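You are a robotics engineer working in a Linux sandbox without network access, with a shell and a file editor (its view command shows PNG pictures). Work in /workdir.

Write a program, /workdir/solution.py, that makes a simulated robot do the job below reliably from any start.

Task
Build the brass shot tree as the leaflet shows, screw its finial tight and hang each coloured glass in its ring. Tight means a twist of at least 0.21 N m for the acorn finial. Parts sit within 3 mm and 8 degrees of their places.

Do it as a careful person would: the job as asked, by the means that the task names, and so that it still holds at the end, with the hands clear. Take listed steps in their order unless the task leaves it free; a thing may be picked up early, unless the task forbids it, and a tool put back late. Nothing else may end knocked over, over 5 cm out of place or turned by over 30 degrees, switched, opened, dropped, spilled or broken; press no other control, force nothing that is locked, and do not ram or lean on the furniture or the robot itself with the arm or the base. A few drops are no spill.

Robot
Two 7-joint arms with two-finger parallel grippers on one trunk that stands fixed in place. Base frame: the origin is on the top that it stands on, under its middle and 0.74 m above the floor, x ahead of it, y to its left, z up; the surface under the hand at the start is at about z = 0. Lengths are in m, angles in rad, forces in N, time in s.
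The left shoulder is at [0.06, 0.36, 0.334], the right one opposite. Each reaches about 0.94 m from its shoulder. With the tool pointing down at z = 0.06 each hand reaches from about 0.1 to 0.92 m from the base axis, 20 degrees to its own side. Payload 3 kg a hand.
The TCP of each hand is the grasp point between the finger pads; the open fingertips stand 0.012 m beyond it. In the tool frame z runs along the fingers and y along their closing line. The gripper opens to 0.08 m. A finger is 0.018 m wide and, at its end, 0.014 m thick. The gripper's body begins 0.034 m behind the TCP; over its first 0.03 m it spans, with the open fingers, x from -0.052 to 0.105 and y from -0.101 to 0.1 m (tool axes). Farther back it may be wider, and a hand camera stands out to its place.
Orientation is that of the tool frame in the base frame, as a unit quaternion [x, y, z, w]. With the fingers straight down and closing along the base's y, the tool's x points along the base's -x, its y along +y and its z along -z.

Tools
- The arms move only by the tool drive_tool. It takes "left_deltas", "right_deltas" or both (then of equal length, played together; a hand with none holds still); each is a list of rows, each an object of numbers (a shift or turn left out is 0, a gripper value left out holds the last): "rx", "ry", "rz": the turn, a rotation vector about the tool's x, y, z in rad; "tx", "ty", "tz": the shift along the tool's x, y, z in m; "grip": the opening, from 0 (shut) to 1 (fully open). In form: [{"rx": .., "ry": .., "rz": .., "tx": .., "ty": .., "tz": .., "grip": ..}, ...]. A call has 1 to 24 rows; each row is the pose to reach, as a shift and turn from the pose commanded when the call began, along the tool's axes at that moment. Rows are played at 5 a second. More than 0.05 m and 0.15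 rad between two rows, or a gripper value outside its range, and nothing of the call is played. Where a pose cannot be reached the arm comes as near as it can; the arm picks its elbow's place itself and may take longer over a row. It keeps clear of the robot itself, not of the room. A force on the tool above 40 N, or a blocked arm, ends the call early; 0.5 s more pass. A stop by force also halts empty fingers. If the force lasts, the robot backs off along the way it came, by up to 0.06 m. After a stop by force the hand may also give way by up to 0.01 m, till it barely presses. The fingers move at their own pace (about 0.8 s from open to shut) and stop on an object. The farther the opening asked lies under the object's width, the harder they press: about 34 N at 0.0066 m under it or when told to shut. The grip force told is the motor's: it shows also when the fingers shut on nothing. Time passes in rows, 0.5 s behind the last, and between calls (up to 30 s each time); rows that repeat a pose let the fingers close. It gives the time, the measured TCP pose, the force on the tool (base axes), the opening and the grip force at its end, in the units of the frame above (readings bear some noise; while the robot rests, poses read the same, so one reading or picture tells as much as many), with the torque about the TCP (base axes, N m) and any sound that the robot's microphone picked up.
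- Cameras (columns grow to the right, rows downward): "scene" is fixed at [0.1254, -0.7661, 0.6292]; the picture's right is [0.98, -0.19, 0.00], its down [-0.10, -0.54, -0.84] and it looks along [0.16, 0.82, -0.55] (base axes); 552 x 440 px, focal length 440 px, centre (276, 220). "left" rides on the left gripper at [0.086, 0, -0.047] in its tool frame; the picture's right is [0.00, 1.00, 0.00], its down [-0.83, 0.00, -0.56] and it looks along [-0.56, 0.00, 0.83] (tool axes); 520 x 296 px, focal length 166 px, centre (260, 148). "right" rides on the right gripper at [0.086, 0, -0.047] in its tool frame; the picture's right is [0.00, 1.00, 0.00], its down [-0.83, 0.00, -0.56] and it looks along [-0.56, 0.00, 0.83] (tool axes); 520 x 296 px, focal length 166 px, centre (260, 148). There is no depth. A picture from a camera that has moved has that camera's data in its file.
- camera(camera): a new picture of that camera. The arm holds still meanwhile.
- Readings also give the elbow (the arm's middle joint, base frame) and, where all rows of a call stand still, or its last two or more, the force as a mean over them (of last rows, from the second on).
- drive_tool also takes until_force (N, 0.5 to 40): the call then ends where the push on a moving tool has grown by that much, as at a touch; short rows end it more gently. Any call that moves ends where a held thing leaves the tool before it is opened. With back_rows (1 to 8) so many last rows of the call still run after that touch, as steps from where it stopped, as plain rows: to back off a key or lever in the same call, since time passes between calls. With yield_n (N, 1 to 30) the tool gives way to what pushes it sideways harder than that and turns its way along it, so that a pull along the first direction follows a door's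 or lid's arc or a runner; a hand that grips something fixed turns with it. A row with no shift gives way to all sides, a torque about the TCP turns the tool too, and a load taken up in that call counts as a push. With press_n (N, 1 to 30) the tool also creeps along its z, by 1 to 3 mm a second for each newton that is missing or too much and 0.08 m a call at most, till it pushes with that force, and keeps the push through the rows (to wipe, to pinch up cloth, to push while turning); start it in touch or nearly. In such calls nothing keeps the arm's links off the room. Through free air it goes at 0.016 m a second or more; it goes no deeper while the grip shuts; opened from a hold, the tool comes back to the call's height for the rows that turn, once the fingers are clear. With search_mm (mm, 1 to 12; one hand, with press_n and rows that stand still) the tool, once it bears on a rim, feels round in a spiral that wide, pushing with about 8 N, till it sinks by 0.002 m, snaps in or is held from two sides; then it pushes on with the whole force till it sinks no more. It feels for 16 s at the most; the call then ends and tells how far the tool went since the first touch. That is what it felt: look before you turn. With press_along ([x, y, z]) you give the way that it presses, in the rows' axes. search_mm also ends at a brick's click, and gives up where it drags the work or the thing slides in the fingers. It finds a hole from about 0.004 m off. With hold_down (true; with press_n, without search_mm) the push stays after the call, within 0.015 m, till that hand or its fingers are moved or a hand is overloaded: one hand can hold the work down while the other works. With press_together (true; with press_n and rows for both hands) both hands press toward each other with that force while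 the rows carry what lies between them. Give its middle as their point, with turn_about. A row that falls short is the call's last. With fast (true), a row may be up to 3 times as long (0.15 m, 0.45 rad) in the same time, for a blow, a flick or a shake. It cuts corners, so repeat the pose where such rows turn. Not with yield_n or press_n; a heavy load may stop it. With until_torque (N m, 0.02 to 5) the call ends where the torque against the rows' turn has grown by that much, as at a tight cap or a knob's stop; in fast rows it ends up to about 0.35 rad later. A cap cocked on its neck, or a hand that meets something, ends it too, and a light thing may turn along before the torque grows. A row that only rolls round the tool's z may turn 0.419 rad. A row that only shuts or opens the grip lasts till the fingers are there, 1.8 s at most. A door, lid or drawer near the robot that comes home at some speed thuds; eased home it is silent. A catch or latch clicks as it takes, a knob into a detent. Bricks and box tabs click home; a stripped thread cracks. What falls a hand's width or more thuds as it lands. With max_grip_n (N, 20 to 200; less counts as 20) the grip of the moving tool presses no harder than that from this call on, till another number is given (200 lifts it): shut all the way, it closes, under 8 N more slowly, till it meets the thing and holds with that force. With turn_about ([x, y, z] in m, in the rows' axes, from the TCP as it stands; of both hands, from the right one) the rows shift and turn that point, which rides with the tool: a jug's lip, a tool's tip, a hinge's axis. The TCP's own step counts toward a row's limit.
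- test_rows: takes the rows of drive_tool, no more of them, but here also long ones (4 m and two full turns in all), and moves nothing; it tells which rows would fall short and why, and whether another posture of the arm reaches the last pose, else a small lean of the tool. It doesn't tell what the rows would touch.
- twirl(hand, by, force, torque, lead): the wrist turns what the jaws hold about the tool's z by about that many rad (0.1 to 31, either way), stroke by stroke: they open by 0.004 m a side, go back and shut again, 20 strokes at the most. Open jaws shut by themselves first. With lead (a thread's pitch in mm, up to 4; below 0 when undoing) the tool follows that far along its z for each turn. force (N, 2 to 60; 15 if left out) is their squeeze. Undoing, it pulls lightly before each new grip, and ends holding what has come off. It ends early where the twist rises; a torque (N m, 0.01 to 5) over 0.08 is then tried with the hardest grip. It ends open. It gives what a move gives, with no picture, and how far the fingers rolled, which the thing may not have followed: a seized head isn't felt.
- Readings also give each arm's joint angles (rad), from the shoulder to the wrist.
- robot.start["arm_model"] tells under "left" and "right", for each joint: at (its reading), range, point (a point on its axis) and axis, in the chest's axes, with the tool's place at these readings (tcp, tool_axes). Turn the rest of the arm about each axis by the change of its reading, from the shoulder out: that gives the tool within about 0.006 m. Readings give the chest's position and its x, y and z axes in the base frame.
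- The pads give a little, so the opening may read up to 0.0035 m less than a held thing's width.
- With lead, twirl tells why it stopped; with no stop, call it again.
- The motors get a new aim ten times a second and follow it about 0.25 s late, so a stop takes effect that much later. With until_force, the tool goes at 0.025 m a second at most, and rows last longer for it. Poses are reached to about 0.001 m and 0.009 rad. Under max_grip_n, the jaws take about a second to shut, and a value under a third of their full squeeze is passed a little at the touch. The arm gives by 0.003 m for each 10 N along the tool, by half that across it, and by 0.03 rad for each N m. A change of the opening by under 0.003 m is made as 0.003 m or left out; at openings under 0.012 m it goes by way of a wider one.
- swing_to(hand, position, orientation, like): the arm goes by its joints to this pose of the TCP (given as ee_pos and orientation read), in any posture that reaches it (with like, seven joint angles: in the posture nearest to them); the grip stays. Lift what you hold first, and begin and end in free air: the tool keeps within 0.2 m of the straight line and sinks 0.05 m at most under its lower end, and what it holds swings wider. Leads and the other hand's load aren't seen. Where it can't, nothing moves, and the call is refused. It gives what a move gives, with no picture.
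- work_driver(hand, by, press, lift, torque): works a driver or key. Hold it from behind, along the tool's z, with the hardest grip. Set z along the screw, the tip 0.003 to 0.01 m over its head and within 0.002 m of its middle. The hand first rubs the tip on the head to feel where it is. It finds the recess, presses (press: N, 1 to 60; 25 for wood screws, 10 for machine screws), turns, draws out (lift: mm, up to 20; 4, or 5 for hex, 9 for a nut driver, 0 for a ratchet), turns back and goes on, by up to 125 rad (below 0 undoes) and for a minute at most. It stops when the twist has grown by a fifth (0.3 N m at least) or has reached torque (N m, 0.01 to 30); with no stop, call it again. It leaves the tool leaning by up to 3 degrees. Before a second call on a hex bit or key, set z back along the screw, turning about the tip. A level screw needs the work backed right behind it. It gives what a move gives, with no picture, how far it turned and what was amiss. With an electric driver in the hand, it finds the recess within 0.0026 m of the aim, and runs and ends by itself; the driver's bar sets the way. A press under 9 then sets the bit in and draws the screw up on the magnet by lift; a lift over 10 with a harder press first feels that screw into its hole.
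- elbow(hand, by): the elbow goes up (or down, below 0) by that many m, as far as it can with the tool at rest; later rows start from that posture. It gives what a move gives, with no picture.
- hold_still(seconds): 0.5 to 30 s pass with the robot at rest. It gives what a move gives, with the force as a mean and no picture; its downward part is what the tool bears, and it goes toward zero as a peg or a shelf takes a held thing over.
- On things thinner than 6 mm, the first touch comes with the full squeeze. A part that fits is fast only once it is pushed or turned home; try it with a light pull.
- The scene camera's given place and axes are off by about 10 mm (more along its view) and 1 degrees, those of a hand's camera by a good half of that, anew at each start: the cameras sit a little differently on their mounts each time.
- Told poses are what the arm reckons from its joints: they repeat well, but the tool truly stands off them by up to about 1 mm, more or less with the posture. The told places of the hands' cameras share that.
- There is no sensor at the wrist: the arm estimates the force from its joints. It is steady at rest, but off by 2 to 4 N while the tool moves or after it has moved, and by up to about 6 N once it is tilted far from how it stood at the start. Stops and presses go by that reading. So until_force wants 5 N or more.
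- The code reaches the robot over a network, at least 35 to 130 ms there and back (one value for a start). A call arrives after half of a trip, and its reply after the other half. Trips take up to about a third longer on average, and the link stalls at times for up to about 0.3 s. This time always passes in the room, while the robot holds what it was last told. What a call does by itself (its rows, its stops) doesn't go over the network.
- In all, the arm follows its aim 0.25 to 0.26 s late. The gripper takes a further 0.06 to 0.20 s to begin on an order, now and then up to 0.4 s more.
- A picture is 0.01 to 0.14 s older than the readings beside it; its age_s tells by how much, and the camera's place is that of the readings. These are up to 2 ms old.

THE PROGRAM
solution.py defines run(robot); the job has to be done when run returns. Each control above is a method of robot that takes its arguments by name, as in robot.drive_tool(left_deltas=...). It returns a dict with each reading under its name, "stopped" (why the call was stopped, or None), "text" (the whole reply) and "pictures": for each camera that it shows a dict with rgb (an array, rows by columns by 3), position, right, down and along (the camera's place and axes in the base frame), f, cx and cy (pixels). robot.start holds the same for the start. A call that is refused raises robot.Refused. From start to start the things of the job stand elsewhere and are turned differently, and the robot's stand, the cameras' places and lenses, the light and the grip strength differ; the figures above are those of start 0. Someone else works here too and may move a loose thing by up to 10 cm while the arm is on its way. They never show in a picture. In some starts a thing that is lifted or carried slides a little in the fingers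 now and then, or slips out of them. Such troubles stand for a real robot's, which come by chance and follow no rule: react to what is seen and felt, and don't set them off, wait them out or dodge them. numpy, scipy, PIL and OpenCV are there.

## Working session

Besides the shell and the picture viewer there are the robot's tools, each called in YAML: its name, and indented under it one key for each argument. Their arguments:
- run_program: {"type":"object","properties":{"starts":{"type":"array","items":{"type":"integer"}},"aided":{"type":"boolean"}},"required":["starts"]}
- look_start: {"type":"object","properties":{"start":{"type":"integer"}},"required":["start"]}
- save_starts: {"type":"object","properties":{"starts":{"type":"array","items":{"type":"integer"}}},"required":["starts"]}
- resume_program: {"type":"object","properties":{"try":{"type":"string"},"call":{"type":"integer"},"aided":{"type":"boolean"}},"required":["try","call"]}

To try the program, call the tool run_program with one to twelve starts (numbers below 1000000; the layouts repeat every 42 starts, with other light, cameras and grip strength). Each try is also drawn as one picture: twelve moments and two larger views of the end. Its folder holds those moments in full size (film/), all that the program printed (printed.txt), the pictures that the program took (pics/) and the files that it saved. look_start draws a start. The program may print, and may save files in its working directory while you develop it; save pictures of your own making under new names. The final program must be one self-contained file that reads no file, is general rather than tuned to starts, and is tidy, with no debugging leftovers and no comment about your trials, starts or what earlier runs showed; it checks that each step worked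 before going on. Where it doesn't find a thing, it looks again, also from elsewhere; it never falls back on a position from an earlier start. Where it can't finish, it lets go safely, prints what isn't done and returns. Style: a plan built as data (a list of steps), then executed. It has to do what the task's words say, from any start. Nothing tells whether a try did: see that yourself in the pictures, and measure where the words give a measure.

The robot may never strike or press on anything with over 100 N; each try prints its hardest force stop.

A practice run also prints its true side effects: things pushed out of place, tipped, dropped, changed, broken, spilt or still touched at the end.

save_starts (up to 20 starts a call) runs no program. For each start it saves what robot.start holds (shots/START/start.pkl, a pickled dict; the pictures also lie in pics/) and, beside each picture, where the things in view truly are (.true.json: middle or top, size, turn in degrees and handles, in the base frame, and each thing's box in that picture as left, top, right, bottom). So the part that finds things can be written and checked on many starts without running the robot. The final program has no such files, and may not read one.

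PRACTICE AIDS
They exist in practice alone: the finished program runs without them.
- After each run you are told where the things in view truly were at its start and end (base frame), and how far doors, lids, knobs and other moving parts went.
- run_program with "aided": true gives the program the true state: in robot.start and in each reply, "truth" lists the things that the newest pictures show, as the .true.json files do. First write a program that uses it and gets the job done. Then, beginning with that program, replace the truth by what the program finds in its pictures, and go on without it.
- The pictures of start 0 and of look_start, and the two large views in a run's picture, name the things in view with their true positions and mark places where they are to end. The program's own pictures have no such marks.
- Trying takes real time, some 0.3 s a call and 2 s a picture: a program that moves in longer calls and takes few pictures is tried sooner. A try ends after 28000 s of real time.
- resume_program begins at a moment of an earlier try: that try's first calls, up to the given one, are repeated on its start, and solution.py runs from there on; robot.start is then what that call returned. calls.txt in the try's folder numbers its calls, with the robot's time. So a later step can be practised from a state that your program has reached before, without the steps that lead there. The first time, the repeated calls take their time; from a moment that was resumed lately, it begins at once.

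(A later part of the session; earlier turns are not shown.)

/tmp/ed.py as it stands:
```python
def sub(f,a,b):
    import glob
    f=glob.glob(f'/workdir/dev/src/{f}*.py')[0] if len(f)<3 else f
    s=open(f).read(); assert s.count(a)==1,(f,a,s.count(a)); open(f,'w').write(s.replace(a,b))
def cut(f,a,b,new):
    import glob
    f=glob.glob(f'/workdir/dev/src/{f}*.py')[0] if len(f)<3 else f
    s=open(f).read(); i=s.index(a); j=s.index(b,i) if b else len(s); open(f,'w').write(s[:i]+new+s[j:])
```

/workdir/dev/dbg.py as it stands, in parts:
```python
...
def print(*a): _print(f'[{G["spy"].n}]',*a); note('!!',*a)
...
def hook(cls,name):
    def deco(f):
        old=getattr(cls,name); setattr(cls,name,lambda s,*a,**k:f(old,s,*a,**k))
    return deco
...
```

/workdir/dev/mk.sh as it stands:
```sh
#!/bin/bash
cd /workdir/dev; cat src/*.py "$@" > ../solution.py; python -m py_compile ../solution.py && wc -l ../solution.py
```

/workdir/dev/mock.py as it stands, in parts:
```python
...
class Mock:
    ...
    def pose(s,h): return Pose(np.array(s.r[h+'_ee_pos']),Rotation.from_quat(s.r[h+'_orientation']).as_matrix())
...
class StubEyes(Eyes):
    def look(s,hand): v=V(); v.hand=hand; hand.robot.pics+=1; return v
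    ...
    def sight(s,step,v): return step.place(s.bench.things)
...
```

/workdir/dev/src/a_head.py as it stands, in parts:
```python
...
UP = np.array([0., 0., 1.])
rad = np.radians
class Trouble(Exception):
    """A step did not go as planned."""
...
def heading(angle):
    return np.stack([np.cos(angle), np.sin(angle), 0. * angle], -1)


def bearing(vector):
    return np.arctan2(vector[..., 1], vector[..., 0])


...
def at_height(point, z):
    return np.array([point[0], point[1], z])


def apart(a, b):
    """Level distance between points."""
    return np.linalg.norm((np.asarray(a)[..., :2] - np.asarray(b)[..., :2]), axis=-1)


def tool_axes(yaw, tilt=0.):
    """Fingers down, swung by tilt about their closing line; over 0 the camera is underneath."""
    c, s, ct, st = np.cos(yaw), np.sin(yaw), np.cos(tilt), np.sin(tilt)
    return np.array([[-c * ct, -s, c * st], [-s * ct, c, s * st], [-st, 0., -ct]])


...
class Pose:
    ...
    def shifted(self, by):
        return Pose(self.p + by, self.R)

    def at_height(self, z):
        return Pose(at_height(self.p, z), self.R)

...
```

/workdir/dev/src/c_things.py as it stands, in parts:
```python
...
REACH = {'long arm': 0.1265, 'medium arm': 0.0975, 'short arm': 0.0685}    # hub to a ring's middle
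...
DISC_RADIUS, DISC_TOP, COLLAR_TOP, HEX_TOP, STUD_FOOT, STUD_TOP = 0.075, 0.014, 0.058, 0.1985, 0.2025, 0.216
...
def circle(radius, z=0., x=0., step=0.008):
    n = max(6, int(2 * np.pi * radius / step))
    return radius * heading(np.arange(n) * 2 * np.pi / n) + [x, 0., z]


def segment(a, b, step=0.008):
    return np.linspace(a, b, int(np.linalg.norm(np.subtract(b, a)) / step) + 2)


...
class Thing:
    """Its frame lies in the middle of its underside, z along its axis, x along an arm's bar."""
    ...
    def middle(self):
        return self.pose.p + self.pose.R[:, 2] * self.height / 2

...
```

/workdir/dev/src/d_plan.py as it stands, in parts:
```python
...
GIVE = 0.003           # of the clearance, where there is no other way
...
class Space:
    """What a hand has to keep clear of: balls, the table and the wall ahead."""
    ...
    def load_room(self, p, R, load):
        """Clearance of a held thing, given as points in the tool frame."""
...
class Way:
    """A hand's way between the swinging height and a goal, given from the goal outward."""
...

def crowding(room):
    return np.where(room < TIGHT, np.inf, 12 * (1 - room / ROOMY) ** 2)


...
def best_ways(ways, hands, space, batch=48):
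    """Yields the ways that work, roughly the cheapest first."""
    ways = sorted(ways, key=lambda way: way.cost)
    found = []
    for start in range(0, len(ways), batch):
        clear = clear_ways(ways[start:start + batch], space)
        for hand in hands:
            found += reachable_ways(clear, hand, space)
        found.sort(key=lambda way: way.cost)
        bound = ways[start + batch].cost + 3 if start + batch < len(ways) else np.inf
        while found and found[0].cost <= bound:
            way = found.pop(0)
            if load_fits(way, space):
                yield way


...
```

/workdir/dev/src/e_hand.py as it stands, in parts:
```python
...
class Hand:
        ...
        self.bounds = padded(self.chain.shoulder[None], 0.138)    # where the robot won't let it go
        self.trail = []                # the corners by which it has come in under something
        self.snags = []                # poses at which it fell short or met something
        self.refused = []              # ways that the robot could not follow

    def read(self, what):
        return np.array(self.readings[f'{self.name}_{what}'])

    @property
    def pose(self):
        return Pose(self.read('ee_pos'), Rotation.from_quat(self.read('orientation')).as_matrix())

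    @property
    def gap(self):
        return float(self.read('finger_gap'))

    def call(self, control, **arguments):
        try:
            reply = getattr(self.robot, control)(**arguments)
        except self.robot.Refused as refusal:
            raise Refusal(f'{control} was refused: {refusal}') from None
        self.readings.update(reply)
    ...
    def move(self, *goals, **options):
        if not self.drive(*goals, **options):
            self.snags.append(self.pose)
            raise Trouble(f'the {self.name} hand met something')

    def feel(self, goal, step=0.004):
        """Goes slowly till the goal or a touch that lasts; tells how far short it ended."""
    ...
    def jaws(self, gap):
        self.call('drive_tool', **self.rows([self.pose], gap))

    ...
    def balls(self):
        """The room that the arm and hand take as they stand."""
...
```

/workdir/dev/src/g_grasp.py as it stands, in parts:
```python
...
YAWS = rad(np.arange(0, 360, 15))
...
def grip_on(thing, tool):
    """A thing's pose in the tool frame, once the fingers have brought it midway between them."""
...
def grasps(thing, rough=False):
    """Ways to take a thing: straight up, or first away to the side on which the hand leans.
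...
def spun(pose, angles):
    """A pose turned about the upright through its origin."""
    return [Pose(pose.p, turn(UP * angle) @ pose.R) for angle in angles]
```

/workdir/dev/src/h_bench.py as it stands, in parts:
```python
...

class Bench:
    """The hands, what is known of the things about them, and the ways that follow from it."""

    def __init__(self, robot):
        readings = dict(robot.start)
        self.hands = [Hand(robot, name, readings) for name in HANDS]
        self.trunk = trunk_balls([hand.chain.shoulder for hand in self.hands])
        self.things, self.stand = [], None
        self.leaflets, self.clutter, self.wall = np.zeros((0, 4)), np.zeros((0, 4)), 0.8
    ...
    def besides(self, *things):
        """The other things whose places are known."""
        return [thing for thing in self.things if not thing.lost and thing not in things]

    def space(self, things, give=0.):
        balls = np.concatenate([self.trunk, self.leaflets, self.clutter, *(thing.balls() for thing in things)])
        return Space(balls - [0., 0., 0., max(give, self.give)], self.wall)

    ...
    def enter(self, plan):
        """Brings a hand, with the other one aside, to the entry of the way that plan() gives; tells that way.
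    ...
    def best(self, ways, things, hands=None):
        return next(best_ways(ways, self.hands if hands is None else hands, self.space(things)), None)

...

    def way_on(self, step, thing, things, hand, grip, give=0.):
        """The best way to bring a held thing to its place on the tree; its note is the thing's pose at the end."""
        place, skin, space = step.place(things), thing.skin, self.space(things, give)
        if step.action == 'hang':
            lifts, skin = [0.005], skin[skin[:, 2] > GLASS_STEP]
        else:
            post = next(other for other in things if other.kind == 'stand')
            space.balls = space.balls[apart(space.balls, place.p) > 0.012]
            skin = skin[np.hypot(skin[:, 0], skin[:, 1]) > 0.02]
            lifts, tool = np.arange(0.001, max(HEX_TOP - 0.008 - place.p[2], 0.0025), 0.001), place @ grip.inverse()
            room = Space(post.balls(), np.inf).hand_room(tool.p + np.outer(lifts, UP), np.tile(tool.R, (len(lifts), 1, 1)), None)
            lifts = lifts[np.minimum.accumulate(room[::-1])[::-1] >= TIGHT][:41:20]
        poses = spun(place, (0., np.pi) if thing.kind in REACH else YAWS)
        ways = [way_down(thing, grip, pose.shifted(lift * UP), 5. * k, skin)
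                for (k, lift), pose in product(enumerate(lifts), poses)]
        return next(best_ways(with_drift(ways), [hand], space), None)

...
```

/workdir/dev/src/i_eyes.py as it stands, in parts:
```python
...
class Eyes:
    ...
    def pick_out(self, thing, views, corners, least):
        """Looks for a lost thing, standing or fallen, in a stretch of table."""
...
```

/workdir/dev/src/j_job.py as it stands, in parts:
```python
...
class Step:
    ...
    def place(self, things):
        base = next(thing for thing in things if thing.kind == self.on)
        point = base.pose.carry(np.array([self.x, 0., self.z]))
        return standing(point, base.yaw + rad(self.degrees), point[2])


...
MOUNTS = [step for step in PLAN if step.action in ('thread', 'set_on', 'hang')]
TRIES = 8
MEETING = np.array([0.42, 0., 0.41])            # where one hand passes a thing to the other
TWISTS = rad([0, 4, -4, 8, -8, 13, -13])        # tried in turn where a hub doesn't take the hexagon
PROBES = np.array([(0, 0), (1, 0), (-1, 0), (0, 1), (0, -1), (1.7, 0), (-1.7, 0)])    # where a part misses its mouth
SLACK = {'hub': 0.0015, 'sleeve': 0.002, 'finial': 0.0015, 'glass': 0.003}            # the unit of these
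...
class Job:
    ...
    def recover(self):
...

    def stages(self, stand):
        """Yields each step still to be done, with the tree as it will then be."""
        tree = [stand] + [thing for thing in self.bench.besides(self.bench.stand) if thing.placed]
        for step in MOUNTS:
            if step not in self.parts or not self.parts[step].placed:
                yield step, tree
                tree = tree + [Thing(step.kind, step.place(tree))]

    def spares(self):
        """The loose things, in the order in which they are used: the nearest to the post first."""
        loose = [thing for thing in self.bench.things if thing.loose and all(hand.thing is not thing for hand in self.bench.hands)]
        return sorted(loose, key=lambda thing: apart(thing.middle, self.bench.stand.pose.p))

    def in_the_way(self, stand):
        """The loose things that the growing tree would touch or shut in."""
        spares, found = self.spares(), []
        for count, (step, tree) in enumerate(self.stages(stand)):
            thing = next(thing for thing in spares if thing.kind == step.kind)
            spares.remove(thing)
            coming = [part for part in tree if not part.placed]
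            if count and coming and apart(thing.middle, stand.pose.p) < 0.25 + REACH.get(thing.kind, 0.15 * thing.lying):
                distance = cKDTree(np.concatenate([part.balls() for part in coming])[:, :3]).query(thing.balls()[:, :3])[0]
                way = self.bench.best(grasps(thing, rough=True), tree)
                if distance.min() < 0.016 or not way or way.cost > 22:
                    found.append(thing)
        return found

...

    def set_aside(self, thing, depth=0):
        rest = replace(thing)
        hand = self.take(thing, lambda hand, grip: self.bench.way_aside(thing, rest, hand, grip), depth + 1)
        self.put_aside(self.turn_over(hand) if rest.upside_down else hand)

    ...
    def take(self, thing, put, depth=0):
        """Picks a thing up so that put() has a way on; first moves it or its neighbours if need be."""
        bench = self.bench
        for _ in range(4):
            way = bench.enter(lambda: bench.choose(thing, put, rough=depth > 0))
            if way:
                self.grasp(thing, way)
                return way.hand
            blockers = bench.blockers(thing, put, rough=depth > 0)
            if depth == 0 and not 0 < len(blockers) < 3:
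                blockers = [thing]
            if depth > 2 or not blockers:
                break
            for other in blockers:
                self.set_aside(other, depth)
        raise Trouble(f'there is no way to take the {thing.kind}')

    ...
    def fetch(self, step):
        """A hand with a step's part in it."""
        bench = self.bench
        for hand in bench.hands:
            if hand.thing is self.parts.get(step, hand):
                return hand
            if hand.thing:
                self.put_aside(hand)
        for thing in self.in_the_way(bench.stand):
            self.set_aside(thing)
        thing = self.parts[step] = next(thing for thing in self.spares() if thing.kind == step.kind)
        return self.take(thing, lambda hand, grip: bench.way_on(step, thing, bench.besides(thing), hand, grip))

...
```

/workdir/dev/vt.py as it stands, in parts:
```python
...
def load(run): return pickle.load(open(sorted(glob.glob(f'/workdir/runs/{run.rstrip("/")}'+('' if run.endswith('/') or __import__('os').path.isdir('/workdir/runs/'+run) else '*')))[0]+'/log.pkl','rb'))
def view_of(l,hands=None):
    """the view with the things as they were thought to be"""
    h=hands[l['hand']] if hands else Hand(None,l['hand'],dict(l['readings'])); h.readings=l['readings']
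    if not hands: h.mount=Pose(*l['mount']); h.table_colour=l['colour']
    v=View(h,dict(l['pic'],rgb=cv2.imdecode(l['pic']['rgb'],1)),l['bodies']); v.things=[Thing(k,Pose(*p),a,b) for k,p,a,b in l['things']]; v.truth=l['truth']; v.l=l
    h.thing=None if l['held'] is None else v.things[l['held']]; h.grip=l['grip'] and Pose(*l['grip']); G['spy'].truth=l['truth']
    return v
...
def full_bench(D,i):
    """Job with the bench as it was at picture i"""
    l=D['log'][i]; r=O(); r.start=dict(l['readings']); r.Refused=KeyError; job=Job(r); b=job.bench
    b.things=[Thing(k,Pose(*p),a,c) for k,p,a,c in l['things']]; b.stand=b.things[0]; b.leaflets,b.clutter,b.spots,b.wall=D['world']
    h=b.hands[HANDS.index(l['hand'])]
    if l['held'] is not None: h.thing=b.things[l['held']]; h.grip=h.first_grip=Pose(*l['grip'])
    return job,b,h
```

```bash
cd /workdir/dev; cat ed.py; cp -r src /tmp/src_before_shift; cat > e1.py <<'EOF'
from ed import *
sub('h','''    def space(self, things, give=0.):''','''    @property
    def tree(self):
        """The stand and what is on it."""
        return [self.stand] + [thing for thing in self.besides(self.stand) if thing.placed]

    def space(self, things, give=0.):''')
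sub('h','''    def way_on(self, step, thing, things, hand, grip, give=0.):''','''    def tree_passes(self, shift, space):
        """Whether the tree can be carried by a shift, over open table and no nearer to things than is safe."""
        path = np.concatenate([np.zeros((1, 3)), segment(TREE_LIFT * UP, TREE_LIFT * UP + shift), [shift]])
        skin = np.concatenate([part.balls()[:, :3] for part in self.tree])
        room = space.load_room(path, np.tile(np.eye(3), (len(path), 1, 1)), skin)
        rim = circle(DISC_RADIUS) + self.stand.pose.p + shift
        trodden = np.concatenate([self.spots, circle(DISC_RADIUS + 0.02) + self.stand.pose.p, skin])
        return room.min() > min(room[0] - 0.002, 0.006) and cKDTree(trodden[:, :2]).query(rim[:, :2])[0].max() < 0.045

    def way_on(self, step, thing, things, hand, grip, give=0.):''')
sub('h','''class Bench:''','''TREE_LIFT = 0.014


class Bench:''')
cut('j','''    def stages(self, stand):''','''    def spares(self):''','''    def stages(self, tree):
        """Yields each step still to be done, with the tree as it will then be."""
        for step in MOUNTS:
            if step not in self.parts or not self.parts[step].placed:
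                yield step, tree
                tree = tree + [Thing(step.kind, step.place(tree))]

''')
cut('j','''    def in_the_way(self, stand):''','''    def set_aside(self, thing, depth=0):''','''    def in_the_way(self, built):
        """The loose things that the growing tree would touch or shut in."""
        spares, found = self.spares(), []
        for count, (step, tree) in enumerate(self.stages(built)):
            thing = next(thing for thing in spares if thing.kind == step.kind)
            spares.remove(thing)
            coming = [part for part in tree if not part.placed]
            near = apart(thing.middle, built[0].pose.p) < 0.25 + REACH.get(thing.kind, 0.15 * thing.lying)
            if count and coming and near:
                skin = cKDTree(np.concatenate([part.balls() for part in coming])[:, :3])
                way = self.bench.best(grasps(thing, rough=True), tree)
                if skin.query(thing.balls()[:, :3])[0].min() < 0.016 or not way or way.cost > 22:
                    found.append(thing)
        return found

    def effort(self, built):
        """How hard the rest of the job is on a tree that stands so; HOPELESS for each part that can't be put on."""
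        bench, total = self.bench, 30 * len(self.in_the_way(built))
        for step, tree in self.stages(built):
            thing = Thing(step.kind, step.place(tree))
            if bench.space([]).load_room(thing.pose.p[None], thing.pose.R[None], thing.skin)[0] < 0.008:
                total += 2 * HOPELESS
            if thing.shape in ('hub', 'glass'):
                usual = sorted({way.note: way for way in grasps(thing) if not way.out}.values(), key=cost_of)[:12]
                ways = ((grasp, bench.way_on(step, thing, tree, hand, grip_on(thing, grasp.goal)))
                        for grasp in usual for hand in bench.hands)
                total += min(islice((grasp.cost + way.cost for grasp, way in ways if way), 2), default=HOPELESS)
        return total

    def lay_out(self, step):
        """Chooses along which corners of the post's hexagon the long arm is to lie."""
        stand = self.bench.stand
        stand.pose = min(spun(stand.pose, rad([0, 60, 120])), key=lambda pose: self.effort([replace(stand, pose=pose)]))

    def shift_off(self, thing):
        """A small shift of the tree that frees a thing under it and leaves room for the rest of the job."""
        bench = self.bench
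        away, space = bearing(bench.stand.pose.p - thing.middle), bench.space([thing])
        for distance, stray in product(SHIFTS, rad([0, 30, -30, 60, -60, 90, -90])):
            shift = distance * heading(away + stray)
            moved = [replace(part, pose=part.pose.shifted(shift)) for part in bench.tree]
            way = bench.tree_passes(shift, space) and bench.best(grasps(thing, rough=True), moved)
            if way and way.cost < 45 and self.effort(moved) < HOPELESS:
                return shift
        raise Trouble(f'there is no way to take the {thing.kind}')

    def shift_tree(self, thing, depth):
        """Lifts the tree by its top and sets it down a little way off a thing that lies under it."""
        bench, shift = self.bench, self.shift_off(thing)
        for other in self.spares():
            if not bench.tree_passes(shift, Space(other.balls(), np.inf)):
                return self.set_aside(other, depth)
        top = at_height(bench.stand.pose.p + shift, STUD_TOP + 0.0025)
        ways = [Way(Pose(top, tool_axes(yaw)), gap=0.046, out=(-shift,)) for yaw in YAWS]
        way = bench.enter(lambda: bench.best(ways, []))
        if not way:
            raise Trouble('no hand reaches the top of the tree')
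        hand, tree = way.hand, bench.tree
        hand.jaws(way.gap)
        hand.move(way.goal.shifted(0.04 * UP - shift))
        hold = Pose(at_height(self.eyes.sight(MOUNTS[0], self.eyes.look(hand)).p, top[2]), way.goal.R)
        bench.stand.lost = True
        try:
            if hand.feel(hold) < 0.004:
                hand.jaws(0.)
            if not 0.003 < hand.gap < 0.03:
                raise Trouble('the fingers did not close on the top of the tree')
            hand.move(hold.shifted(TREE_LIFT * UP), step=0.003)
            hand.move(hold.shifted(TREE_LIFT * UP + shift), step=0.005)
            hand.move(hold.shifted(shift - 0.002 * UP), step=0.002)
        finally:
            hand.jaws(way.gap)
        for part in tree:
            part.pose = part.pose.shifted(shift)
        self.recover()

''')
sub('j','''self.in_the_way(bench.stand)''','''self.in_the_way(bench.tree)''')
sub('j','''            if depth > 2 or not blockers:
                break
''','''            if depth > 2 or not (blockers or bench.give):
                break
            if not blockers:
                self.shift_tree(thing, depth)
''')
sub('j','''TRIES = 8
''','''TRIES = 8
HOPELESS = 500
SHIFTS = (0.03, 0.046, 0.08)                    # by which the tree may be moved off a thing that has rolled under it
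''')
sub('d','''def crowding(room):''','''def cost_of(way):
    return way.cost


def crowding(room):''')
sub('d','''sorted(ways, key=lambda way: way.cost)''','''sorted(ways, key=cost_of)''')
sub('d','''found.sort(key=lambda way: way.cost)''','''found.sort(key=cost_of)''')
EOF
python e1.py; rm e1.py; grep -n "in_the_way\|stages" src/*.py mock.py vt.py dbg.py; cat vt.py; tail -40 ../runs/044_start38/log.txt | cut -c1-200; grep -n "pic " ../runs/044_start38/log.txt | tail -12
```

```text
def sub(f,a,b):
    import glob
    f=glob.glob(f'/workdir/dev/src/{f}*.py')[0] if len(f)<3 else f
    s=open(f).read(); assert s.count(a)==1,(f,a,s.count(a)); open(f,'w').write(s.replace(a,b))
def cut(f,a,b,new):
    import glob
    f=glob.glob(f'/workdir/dev/src/{f}*.py')[0] if len(f)<3 else f
    s=open(f).read(); i=s.index(a); j=s.index(b,i) if b else len(s); open(f,'w').write(s[:i]+new+s[j:])
src/j_job.py:94:    def stages(self, tree):
src/j_job.py:106:    def in_the_way(self, built):
src/j_job.py:109:        for count, (step, tree) in enumerate(self.stages(built)):
src/j_job.py:123:        bench, total = self.bench, 30 * len(self.in_the_way(built))
src/j_job.py:124:        for step, tree in self.stages(built):
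src/j_job.py:300:        for thing in self.in_the_way(bench.tree):
# offline vision test bed for log.pkl of dbg.py
import pickle,glob,time,sys,copy
exec(''.join(open(f).read() for f in sorted(glob.glob('/workdir/dev/src/*.py'))))
_d=open('/workdir/dev/dbg.py').read(); exec(_d[_d.index('NAMES='):_d.index('def note')]); exec(_d[_d.index('def mm'):_d.index('class Spy')]); exec(_d[_d.index('def true_err'):_d.index('def hook')])
sys.path.insert(0,"/workdir/dev"); from util import save,grid
np.set_printoptions(precision=3,suppress=True,linewidth=170)
class O: pass
G['spy']=O()
def load(run): return pickle.load(open(sorted(glob.glob(f'/workdir/runs/{run.rstrip("/")}'+('' if run.endswith('/') or __import__('os').path.isdir('/workdir/runs/'+run) else '*')))[0]+'/log.pkl','rb'))
def view_of(l,hands=None):
    """the view with the things as they were thought to be"""
    h=hands[l['hand']] if hands else Hand(None,l['hand'],dict(l['readings'])); h.readings=l['readings']
    if not hands: h.mount=Pose(*l['mount']); h.table_colour=l['colour']
    v=View(h,dict(l['pic'],rgb=cv2.imdecode(l['pic']['rgb'],1)),l['bodies']); v.things=[Thing(k,Pose(*p),a,b) for k,p,a,b in l['things']]; v.truth=l['truth']; v.l=l
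    h.thing=None if l['held'] is None else v.things[l['held']]; h.grip=l['grip'] and Pose(*l['grip']); G['spy'].truth=l['truth']
    return v
def bench_of(v):
    b=Bench.__new__(Bench); b.things=v.things; b.stand=v.things[0]; return b
def survey_views(L,n=14):
    hands={h:Hand(None,h,dict(L[0]['readings'])) for h in HANDS}; V=[view_of(l,hands) for l in L[:n]]
    for h in hands.values(): h.table_colour=table_colour([v for v in V[:8] if v.hand is h])
    return V
def overlay(v,things,scale=3,box=None,reach=2,all_things=None):
    im=cv2.resize(v.rgb.astype(np.uint8),None,fx=scale,fy=scale,interpolation=cv2.INTER_CUBIC)
    for t in things:
        pts,px,n=v.edges(t,[o for o in (all_things or things) if o is not t and not (o.kind==t.kind and np.linalg.norm(o.middle-t.middle)<0.015)]); d,c=v.nearest_edges(px,n,reach)
        for q,cc in zip(px,c): cv2.circle(im,tuple(np.rint((q+0.5)*scale-0.5).astype(int)),max(1,scale//5),(0,255,255) if cc>0.4 else (255,0,0),-1 if scale>3 else 0)
    if box is not None:
        u,w=np.rint(v.project(np.array(box[0]))).clip(-100,600).astype(int); r=box[1]
        im=np.pad(im,((400*scale,)*2,(400*scale,)*2,(0,0)))[(400+w-r)*scale:(400+w+r)*scale,(400+u-r)*scale:(400+u+r)*scale]
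    return np.ascontiguousarray(im[::-1,::-1])
def dims(pairs,reach=1.5):
    """pairs: (view, thing, others) -> radial/axial residual per edge group, mm"""
    G={}
    for v,t,o in pairs:
        P,g,d,w=evidence(v,t,o,reach); L=t.pose.local(P); g=g@t.pose.R
        c=np.zeros_like(L)
        if t.kind in REACH:
            R_=REACH[t.kind]; ring=np.abs(L[:,0])>R_-RING_OUT-0.001; c[ring,0]=np.sign(L[ring,0])*R_; bar=~ring&(np.abs(L[:,0])>0.0155); c[bar,0]=L[bar,0]
        r=(L-c)*[1,1,0]; n=np.linalg.norm(r,axis=1)
        for k in range(len(L)):
            key=(round(float(n[k])*1e3,1),round(float(L[k,2])*1e3,1))
            if t.kind=='stand' and 5.4<key[0]<6.4: key=(6.0,198.0 if key[1]>197.9 else 130.)
            G.setdefault(key,[]).append((g[k]@r[k]/n[k]*1e-3,g[k,2]*1e-3,d[k],w[k]))
    for key in sorted(G,key=lambda k:k[::-1]):
        a=np.array(G[key]); x=best_step(a[:,:2]*0.7,a[:,2],a[:,3],np.zeros(2),reach)*0.7
        if len(a)>7: print(key,len(a),"h%.1f"%(a[:,3]>0).mean(),"%.2f %.2f"%tuple(x),end=" | ")
def full_bench(D,i):
    """Job with the bench as it was at picture i"""
    l=D['log'][i]; r=O(); r.start=dict(l['readings']); r.Refused=KeyError; job=Job(r); b=job.bench
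    b.things=[Thing(k,Pose(*p),a,c) for k,p,a,c in l['things']]; b.stand=b.things[0]; b.leaflets,b.clutter,b.spots,b.wall=D['world']
    h=b.hands[HANDS.index(l['hand'])]
    if l['held'] is not None: h.thing=b.things[l['held']]; h.grip=h.first_grip=Pose(*l['grip'])
    return job,b,h
  confirm sleeve True like 0.91 shift (0.2 -0.0 0.0) ERR (-0.1 0.8 0.0) tilt 0/0
  neighbours sho 0.00:-1.00
    [196] drive l [0.473, 0.2102, 0.0431] F[0.3, -0.5, -1.4] g0.0376 t368.4 6.0
    [197] pic 40 left
  confirm sleeve True like 0.79 shift (-0.4 0.2 0.0) ERR (-0.5 1.0 0.0) tilt 0/0
    [198] drive l [0.4722, 0.2093, 0.0432] F[-0.2, -0.6, -1.3] g0.0376 t369.4 
    [199] drive l [0.4726, 0.2104, 0.043] F[-0.6, -0.9, -1.2] g0.0376 t370.1 
    [200] drive l [0.4727, 0.2105, 0.043] F[-0.5, -0.8, -0.8] g0.0198 t371.3 
    [201] drive l [0.4721, 0.2101, 0.063] F[1.8, -0.8, -4.1] g0.0198 t372.3 
    [202] drive l [0.4739, 0.2101, 0.1126] F[-0.5, -1.7, -3.9] g0.0198 t373.3 
    [203] drive l [0.4722, 0.2101, 0.3504] F[0.3, -2.3, -1.5] g0.0198 t375.4 
    [204] drive l [0.4722, 0.2101, 0.3137] F[1.4, -0.6, -0.7] g0.0198 t376.6 
    [205] drive l [0.4723, 0.2101, 0.3137] F[1.5, -1.2, -0.4] g0.0795 t378.0  heard: thud
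!! thread the sleeve: INJECTED drop of the sleeve
    [206] drive l [0.4727, 0.2097, 0.3508] F[0.0, -1.5, -2.0] g0.0795 t379.0 
    [207] swing l [0.5154, 0.2025, 0.3319] F[0.1, -0.5, -1.1] g0.0795 t381.3 
    [208] swing l [0.5735, 0.1476, 0.3506] F[-0.5, -1.9, -0.6] g0.0795 t383.1 
    [209] pic 41 left
    [210] swing l [0.4683, 0.2876, 0.3501] F[0.2, -1.4, -1.5] g0.0795 t385.8 
    [211] pic 42 left
    [212] swing l [0.4082, 0.0291, 0.3504] F[-0.4, -0.8, 1.4] g0.0795 t388.1 
    [213] pic 43 left
!! pick_out sleeve True like 0.82 from (475.5 206.3 294.3) to (468.5 141.9 9.8) tilt 90 ERR (0.5 0.9 -0.2) tilt 90/90
!! aside sleeve
!! thread the sleeve: there is no way to take the sleeve
!! aside sleeve
!! thread the sleeve: there is no way to take the sleeve
!! aside sleeve
!! thread the sleeve: there is no way to take the sleeve
!! aside sleeve
!! thread the sleeve: there is no way to take the sleeve
!! aside sleeve
!! thread the sleeve: there is no way to take the sleeve
!! aside sleeve
!! thread the sleeve: there is no way to take the sleeve
!! aside sleeve
!! thread the sleeve: there is no way to take the sleeve
!! Stopped: could not thread the sleeve. Not done: thread the sleeve, thread the short arm, true_up the short arm, set_on the finial, tighten the finial, hang the green glass, hang the green glass, ha
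    [214] swing l [0.5083, 0.4359, 0.3855] F[0.6, -0.7, -1.1] g0.0795 t418.8 
    [215] swing l [0.2612, 0.7398, 0.4034] F[-0.2, 0.8, 0.1] g0.0795 t421.5 
192:    [155] pic 32 left
194:    [157] pic 33 left
202:    [164] pic 34 right
206:    [166] pic 35 right
215:    [175] pic 36 right
219:    [177] pic 37 right
230:    [186] pic 38 right
242:    [195] pic 39 left
246:    [197] pic 40 left
260:    [209] pic 41 left
262:    [211] pic 42 left
264:    [213] pic 43 left
```

```bash
cd /workdir/dev; cat > e1.py <<'EOF'
from ed import *
sub('j','''        away, space = bearing(bench.stand.pose.p - thing.middle), bench.space([thing])
''','''        away, space = bearing(bench.stand.pose.p - thing.middle), bench.space([thing])
        bearable = self.effort(bench.tree) + HOPELESS / 2
''')
sub('j','''self.effort(moved) < HOPELESS:''','''self.effort(moved) < bearable:''')
EOF
python e1.py; rm e1.py; cat > /tmp/s1.py <<'EOF'
exec(open('/workdir/dev/vt.py').read())
for run,i in (('044_start38',43),('044_start39',-1)):
    D=load(run); i%=len(D['log']); job,b,h=full_bench(D,i)
    txt=[l for l in open(f'/workdir/runs/{run}/log.txt') if 'pick_out' in l][-1]; print(run,i,txt)
    for m in MOUNTS:
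        for t in b.things:
            if t.placed and t.kind==m.kind and np.linalg.norm(t.pose.p-m.place(b.things).p)<0.012: job.parts[m]=t
    th=next(t for t in b.things if t.lost)
    V=[view_of(l) for l in D['log'][i-2:i+1]]
    print(job.eyes.pick_out(th,V,[th.middle[:2]-0.2,th.middle[:2]+0.2],0.55),th.kind,th.middle,b.stand.pose.p)
    b.give=GIVE; t0=time.time(); print(job.shift_off(th),time.time()-t0)
EOF
python /tmp/s1.py; python mkres.py 044_start38 43 7 9
```

```text
044_start38 43 !! pick_out sleeve True like 0.82 from (475.5 206.3 294.3) to (468.5 141.9 9.8) tilt 90 ERR (0.5 0.9 -0.2) tilt 90/90

True sleeve [0.469 0.142 0.01 ] [0.35  0.115 0.   ]
[-0.029 -0.007 -0.   ] 15.904313087463379
044_start39 102 !! pick_out finial True like 0.57 from (483.7 234.4 311.2) to (391.2 277.3 12.7) tilt 102 ERR (-0.8 -1.7 0.7) tilt 102/103

True finial [0.391 0.277 0.013] [0.302 0.22  0.   ]
[-0.014 -0.027 -0.   ] 11.693138360977173
2241 ../solution.py
call 213
```

resume_program:
  try: "044_start38"
  call: 213
  aided: true

```text
start 38: the program ran to its end; ended at 542 s after 92 calls; force stops 0; side effects: tr arm1 was dropped, not set down; tr sleeve0 was dropped, not set down; tr arm0 was dropped, not set down; picture: runs/045_start38/film.png
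truly, at the start (base frame, m): tree stand middle [0.35, 0.114, 0.108], turned 107.0 degrees; long tree arm middle [0.529, 0.111, 0.009], turned 90.0 degrees; spacer sleeve middle [0.473, 0.209, 0.023], turned 162.0 degrees; green shooter glass middle [0.318, -0.207, 0.029], turned -115.0 degrees; green shooter glass middle [0.271, -0.099, 0.029], turned -42.0 degrees; medium tree arm middle [0.312, 0.317, 0.009], turned 0.0 degrees; spacer sleeve middle [0.416, -0.006, 0.023], turned -91.0 degrees; orange shooter glass middle [0.216, -0.178, 0.029], turned 172.0 degrees; orange shooter glass middle [0.37, -0.08, 0.029], turned 23.0 degrees; short tree arm middle [0.511, 0.39, 0.009], turned 175.0 degrees; blue shooter glass middle [0.456, -0.102, 0.029], turned 168.0 degrees; blue shooter glass middle [0.446, -0.249, 0.029], turned -163.0 degrees; acorn finial middle [0.202, 0.077, 0.012], turned -169.0 degrees; shot tree leaflet middle [0.674, -0.06, 0.133], turned -90.0 degrees; red dasher bottle middle [0.465, -0.325, 0.05], turned -90.0 degrees; mist pump middle [0.36, -0.335, 0.057], turned -90.0 degrees
truly, at the end (base frame, m): tree stand middle [0.35, 0.114, 0.108], turned 107.0 degrees; long tree arm middle [0.351, 0.115, 0.067], turned -11.0 degrees; spacer sleeve middle [0.351, 0.114, 0.163], turned 98.0 degrees; green shooter glass middle [0.318, -0.207, 0.029], turned -115.0 degrees; green shooter glass middle [0.271, -0.099, 0.029], turned -42.0 degrees; medium tree arm middle [0.35, 0.114, 0.131], turned 48.0 degrees; spacer sleeve middle [0.351, 0.115, 0.099], turned -48.0 degrees; orange shooter glass middle [0.216, -0.178, 0.029], turned 172.0 degrees; orange shooter glass middle [0.37, -0.08, 0.029], turned 23.0 degrees; short tree arm middle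 [0.35, 0.114, 0.195], turned 109.0 degrees; blue shooter glass middle [0.456, -0.102, 0.029], turned 168.0 degrees; blue shooter glass middle [0.446, -0.249, 0.029], turned -163.0 degrees; acorn finial middle [0.202, 0.077, 0.012], turned -169.0 degrees; absinthe glass middle [0.42, 0.745, 0.053], turned -90.0 degrees; copper stirring spoon middle [0.237, -0.677, 0.021], turned -90.0 degrees; slotted spoon middle [0.212, 0.677, 0.016], turned -90.0 degrees
[6] pick_out sleeve True like 0.80 from (475.5 206.3 294.3) to (467.7 142.0 9.8) tilt 90 ERR (-0.3 1.0 -0.2) tilt 90/90
[6] aside sleeve
[6] thread the sleeve: there is no way to take the sleeve
[6] aside sleeve
[6] thread the sleeve: there is no way to take the sleeve
[6] aside sleeve
[92] The tree is built, its finial is tight and the six glasses hang in their rings.
```

```bash
cd /workdir; ls runs | tail -3; head -70 runs/045_start38/log.txt | cut -c1-220
```

```text
044_start39
044_start7
045_start38
STEP thread the sleeve call 0 cpu 1
    [1] swing l [0.4231, 0.0513, 0.35] F[-1.3, -1.7, -1.0] g0.0795 t390.3 
    [2] pic 0 left
    [3] swing l [0.571, 0.1262, 0.3501] F[-1.3, -3.2, 0.0] g0.0795 t393.0 
    [4] pic 1 left
    [5] swing l [0.4889, 0.2968, 0.3506] F[0.4, -3.3, -1.5] g0.0795 t395.6 
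    [6] pic 2 left
!! pick_out sleeve True like 0.80 from (475.5 206.3 294.3) to (467.7 142.0 9.8) tilt 90 ERR (-0.3 1.0 -0.2) tilt 90/90
!! aside sleeve
!! thread the sleeve: there is no way to take the sleeve
!! aside sleeve
!! thread the sleeve: there is no way to take the sleeve
!! aside sleeve
    [7] swing l [0.5059, 0.2121, 0.3506] F[0.2, 1.7, -1.5] g0.0795 t416.7 
  GRASP sleeve left (467.7 142.0 16.7) yaw 62 tilt -48 cost 24.6 out 2
    [9] drive l [0.5058, 0.2119, 0.3504] F[0.2, 1.7, -1.6] g0.0677 t417.8 
    [10] drive l [0.5055, 0.2107, 0.1087] F[2.4, 0.5, -0.8] g0.0677 t419.8 
    [11] pic 3 left
  confirm sleeve True like 0.88 shift (1.5 -0.5 0.0) ERR (1.1 0.5 -0.2) tilt 90/90
  neighbours
    [12] drive l [0.5081, 0.212, 0.0385] F[0.8, -1.0, -1.9] g0.0677 t423.5 6.0
    [13] drive l [0.4688, 0.142, 0.0388] F[0.5, -1.7, -1.4] g0.0677 t427.5 6.0
    [14] drive l [0.4692, 0.1409, 0.0166] F[0.3, -0.5, -2.0] g0.0677 t429.1 6.0
    [15] pic 4 left
  confirm sleeve True like 0.94 shift (-0.3 0.2 0.0) ERR (0.8 0.7 -0.2) tilt 90/90
    [16] drive l [0.4684, 0.1418, 0.0166] F[0.4, -0.7, -2.2] g0.0677 t430.0 
    [17] drive l [0.4691, 0.1424, 0.0166] F[0.5, -0.6, -2.1] g0.0677 t430.8 
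    [18] drive l [0.4689, 0.1422, 0.0166] F[0.5, -0.8, -2.0] g0.0488 t432.5 
    [19] drive l [0.4687, 0.1417, 0.0388] F[-0.3, -1.9, -3.5] g0.0488 t433.3 
    [20] drive l [0.5083, 0.212, 0.0389] F[0.6, -2.3, -1.3] g0.0488 t434.5 
    [21] drive l [0.505, 0.2101, 0.1092] F[-0.3, 0.2, -1.7] g0.0488 t435.5 
    [22] drive l [0.5047, 0.2135, 0.3498] F[1.0, -0.8, -0.2] g0.0488 t437.6 
    [23] swing l [0.3902, 0.2663, 0.3343] F[0.0, -1.3, -3.3] g0.0488 t440.1 
    [24] swing l [0.3212, 0.3571, 0.3502] F[-1.2, -1.6, -1.5] g0.0488 t441.6 
    [26] pic 5 left
  neighbours sho 0.31:0.81
    [27] drive l [0.3203, 0.355, 0.0417] F[-1.0, 0.1, -1.2] g0.0488 t444.5 
    [28] drive l [0.3212, 0.3561, 0.0166] F[-1.3, 0.1, -1.1] g0.0488 t447.7 6.0
    [29] drive l [0.3211, 0.3561, 0.0165] F[-0.6, 0.2, -1.0] g0.0667 t448.7 
    [30] drive l [0.3211, 0.3572, 0.0867] F[-0.2, -1.0, -0.7] g0.0667 t449.8 
    [31] pic 6 left
  confirm sleeve True like 0.87 shift (-0.3 -0.2 0.0) ERR (-0.7 0.9 -0.2) tilt 90/90
    [32] drive l [0.3206, 0.3574, 0.3503] F[1.6, -1.7, -0.6] g0.0667 t452.2 
    [33] swing l [0.2594, 0.7401, 0.4045] F[-1.3, -2.4, 1.7] g0.0667 t457.4 
    [34] swing r [0.6684, -0.2671, 0.3804] F[-1.2, 0.0, 0.5] g0.0459 t459.3 
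    [35] swing r [0.3204, 0.3569, 0.3498] F[0.0, -1.9, -1.3] g0.0459 t461.3 
  GRASP sleeve right (320.3 356.9 15.6) yaw -268 tilt 12 cost 2.2 out 0
    [37] drive r [0.3208, 0.357, 0.3497] F[-0.4, -1.9, -1.6] g0.038 t463.2 
    [38] drive r [0.3205, 0.357, 0.086] F[-2.1, 0.1, 0.3] g0.038 t465.4 
    [39] pic 7 right
  confirm sleeve True like 0.87 shift (-0.6 -1.1 0.0) ERR (-1.3 -0.2 -0.2) tilt 90/90
  neighbours sho 0.75:0.85
    [40] drive r [0.32, 0.3558, 0.0153] F[-1.4, 0.4, 0.4] g0.038 t469.2 6.0
    [41] pic 8 right
  confirm sleeve True like 0.78 shift (0.3 0.4 0.0) ERR (-1.0 0.2 -0.2) tilt 90/90
    [42] drive r [0.32, 0.3557, 0.0152] F[-1.3, 0.4, 0.5] g0.038 t470.2 
    [43] drive r [0.3199, 0.3555, 0.0165] F[-1.4, -0.8, 0.5] g0.038 t471.0 
    [44] drive r [0.3203, 0.3566, 0.0163] F[-4.1, 0.3, 0.2] g0.0198 t472.2 
    [45] drive r [0.3201, 0.3562, 0.0363] F[-1.5, -1.3, -1.3] g0.0198 t473.1 
    [46] drive r [0.3205, 0.3566, 0.0857] F[-2.6, 1.3, -1.7] g0.0198 t474.1 
    [47] drive r [0.3202, 0.3554, 0.3498] F[-0.7, -0.1, 0.6] g0.0198 t476.3 
    [48] swing r [0.3225, 0.2028, 0.2873] F[-2.8, -1.1, -1.9] g0.0198 t478.6 
    [49] swing r [0.3562, 0.1117, 0.3506] F[-3.7, -2.3, -3.2] g0.0198 t480.4 
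    [51] pic 9 right
  sight stand sup 0.59/95 shift (-0.8 -0.7 0.0) ERR (0.3 0.8 0.0) yaw 1.2 tilt 0/0
  grip sleeve True sup 0.88/46 slide (0.9 -0.7 -1.3) [ 0.1 -0.3  0.1] ERR (-0.1 -0.4 0.1) tilt 0/1
    [52] drive r [0.3562, 0.1124, 0.2502] F[-2.4, -2.5, -1.9] g0.0198 t482.1 
    [53] pic 10 right
  sight stand sup 0.19/24 shift (0.0 0.0 0.0) ERR (0.3 0.8 0.0) yaw 1.2 tilt 0/0
  grip sleeve True sup 0.78/43 slide (0.1 0.2 0.2) [-0. -0. -1.] ERR (-0.2 -0.4 -0.3) tilt 1/1
```

```bash
cd /workdir/dev; cat > /tmp/x.py <<'EOF'
SHIFTS=(0.08,)
@hook(Job,'shift_tree')
def _(old,s,thing,d): print('SHIFT TREE',thing.kind); return old(s,thing,d)
EOF
python mkres.py 044_start39 102 10 12 /tmp/x.py
```

```text
2244 ../solution.py
call 515
```

resume_program:
  try: "044_start39"
  call: 515
  aided: true

```text
start 39: the program ran to its end; ended at 1001 s after 46 calls; force stops 0; side effects: tr arm1 was dropped, not set down; tr finial was dropped, not set down; tr arm2 was dropped, not set down; tr shot10 was dropped, not set down; tr sleeve0 was dropped, not set down; tr sleeve1 was dropped, not set down; picture: runs/046_start39/film.png
truly, at the start (base frame, m): tree stand middle [0.303, 0.22, 0.108], turned -86.0 degrees; long tree arm middle [0.4, 0.349, 0.009], turned 3.0 degrees; spacer sleeve middle [0.159, 0.497, 0.023], turned -168.0 degrees; green shooter glass middle [0.48, 0.021, 0.029], turned -158.0 degrees; green shooter glass middle [0.39, 0.094, 0.029], turned 174.0 degrees; medium tree arm middle [0.362, 0.437, 0.009], turned -7.0 degrees; spacer sleeve middle [0.168, 0.082, 0.023], turned 172.0 degrees; orange shooter glass middle [0.079, 0.148, 0.029], turned -180.0 degrees; orange shooter glass middle [0.253, 0.056, 0.029],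 turned -39.0 degrees; short tree arm middle [0.373, 0.588, 0.009], turned 118.0 degrees; blue shooter glass middle [0.137, 0.236, 0.029], turned 151.0 degrees; blue shooter glass middle [0.284, -0.082, 0.029], turned 137.0 degrees; acorn finial middle [0.484, 0.236, 0.012], turned 171.0 degrees; shot tree leaflet middle [0.671, 0.109, 0.133], turned -90.0 degrees; absinthe glass middle [0.42, 0.795, 0.053], turned -90.0 degrees; pewter saucer middle [0.31, 0.795, 0.007], turned -90.0 degrees
truly, at the end (base frame, m): tree stand middle [0.303, 0.22, 0.108], turned -86.0 degrees; long tree arm middle [0.303, 0.22, 0.067], turned 31.0 degrees; spacer sleeve middle [0.303, 0.22, 0.163], turned 58.0 degrees; green shooter glass middle [0.48, 0.021, 0.029], turned -158.0 degrees; green shooter glass middle [0.39, 0.094, 0.029], turned 174.0 degrees; medium tree arm middle [0.302, 0.22, 0.131], turned -86.0 degrees; spacer sleeve middle [0.302, 0.22, 0.099], turned -129.0 degrees; orange shooter glass middle [0.476, 0.371, 0.022], turned -9.0 degrees; orange shooter glass middle [0.321, 0.053, 0.022], turned -115.0 degrees; short tree arm middle [0.303, 0.22, 0.195], turned 152.0 degrees; blue shooter glass middle [0.378, -0.022, 0.029], turned 161.0 degrees; blue shooter glass middle [0.284, -0.082, 0.029], turned 137.0 degrees; acorn finial middle [0.392, 0.279, 0.012], turned 174.0 degrees; absinthe glass middle [0.42, 0.795, 0.053], turned -90.0 degrees; absinthe glass middle [0.42, 0.895, 0.053], turned -90.0 degrees; copper stirring spoon middle [0.237, -0.527, 0.021], turned -90.0 degrees
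[6] pick_out finial False like 0.04 from (483.7 234.4 311.2) to (483.7 234.4 311.2) tilt 95 ERR (91.7 -44.6 299.2) tilt 95/103
[26] pick_out finial False like 0.03 from (483.7 234.4 311.2) to (483.7 234.4 311.2) tilt 95 ERR (91.7 -44.6 299.2) tilt 95/103
[44] pick_out finial True like 0.45 from (483.7 234.4 311.2) to (259.9 -207.6 20.5) tilt 0 ERR (-132.1 -486.6 8.5) tilt 0/103
[44] aside finial
[44] set_on the finial: there is no way to take the finial
[44] aside finial
[44] set_on the finial: there is no way to take the finial
[44] aside finial
[44] SHIFT TREE finial
[44] set_on the finial: there is no way to take the finial
[44] aside finial
[44] SHIFT TREE finial
[44] set_on the finial: there is no way to take the finial
[44] aside finial
[44] SHIFT TREE finial
[44] set_on the finial: there is no way to take the finial
[44] aside finial
[44] SHIFT TREE finial
[44] set_on the finial: there is no way to take the finial
[44] aside finial
[44] SHIFT TREE finial
[44] set_on the finial: there is no way to take the finial
[44] aside finial
[44] SHIFT TREE finial
[44] set_on the finial: there is no way to take the finial
[44] Stopped: could not set_on the finial. Not done: set_on the finial, tighten the finial.
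```

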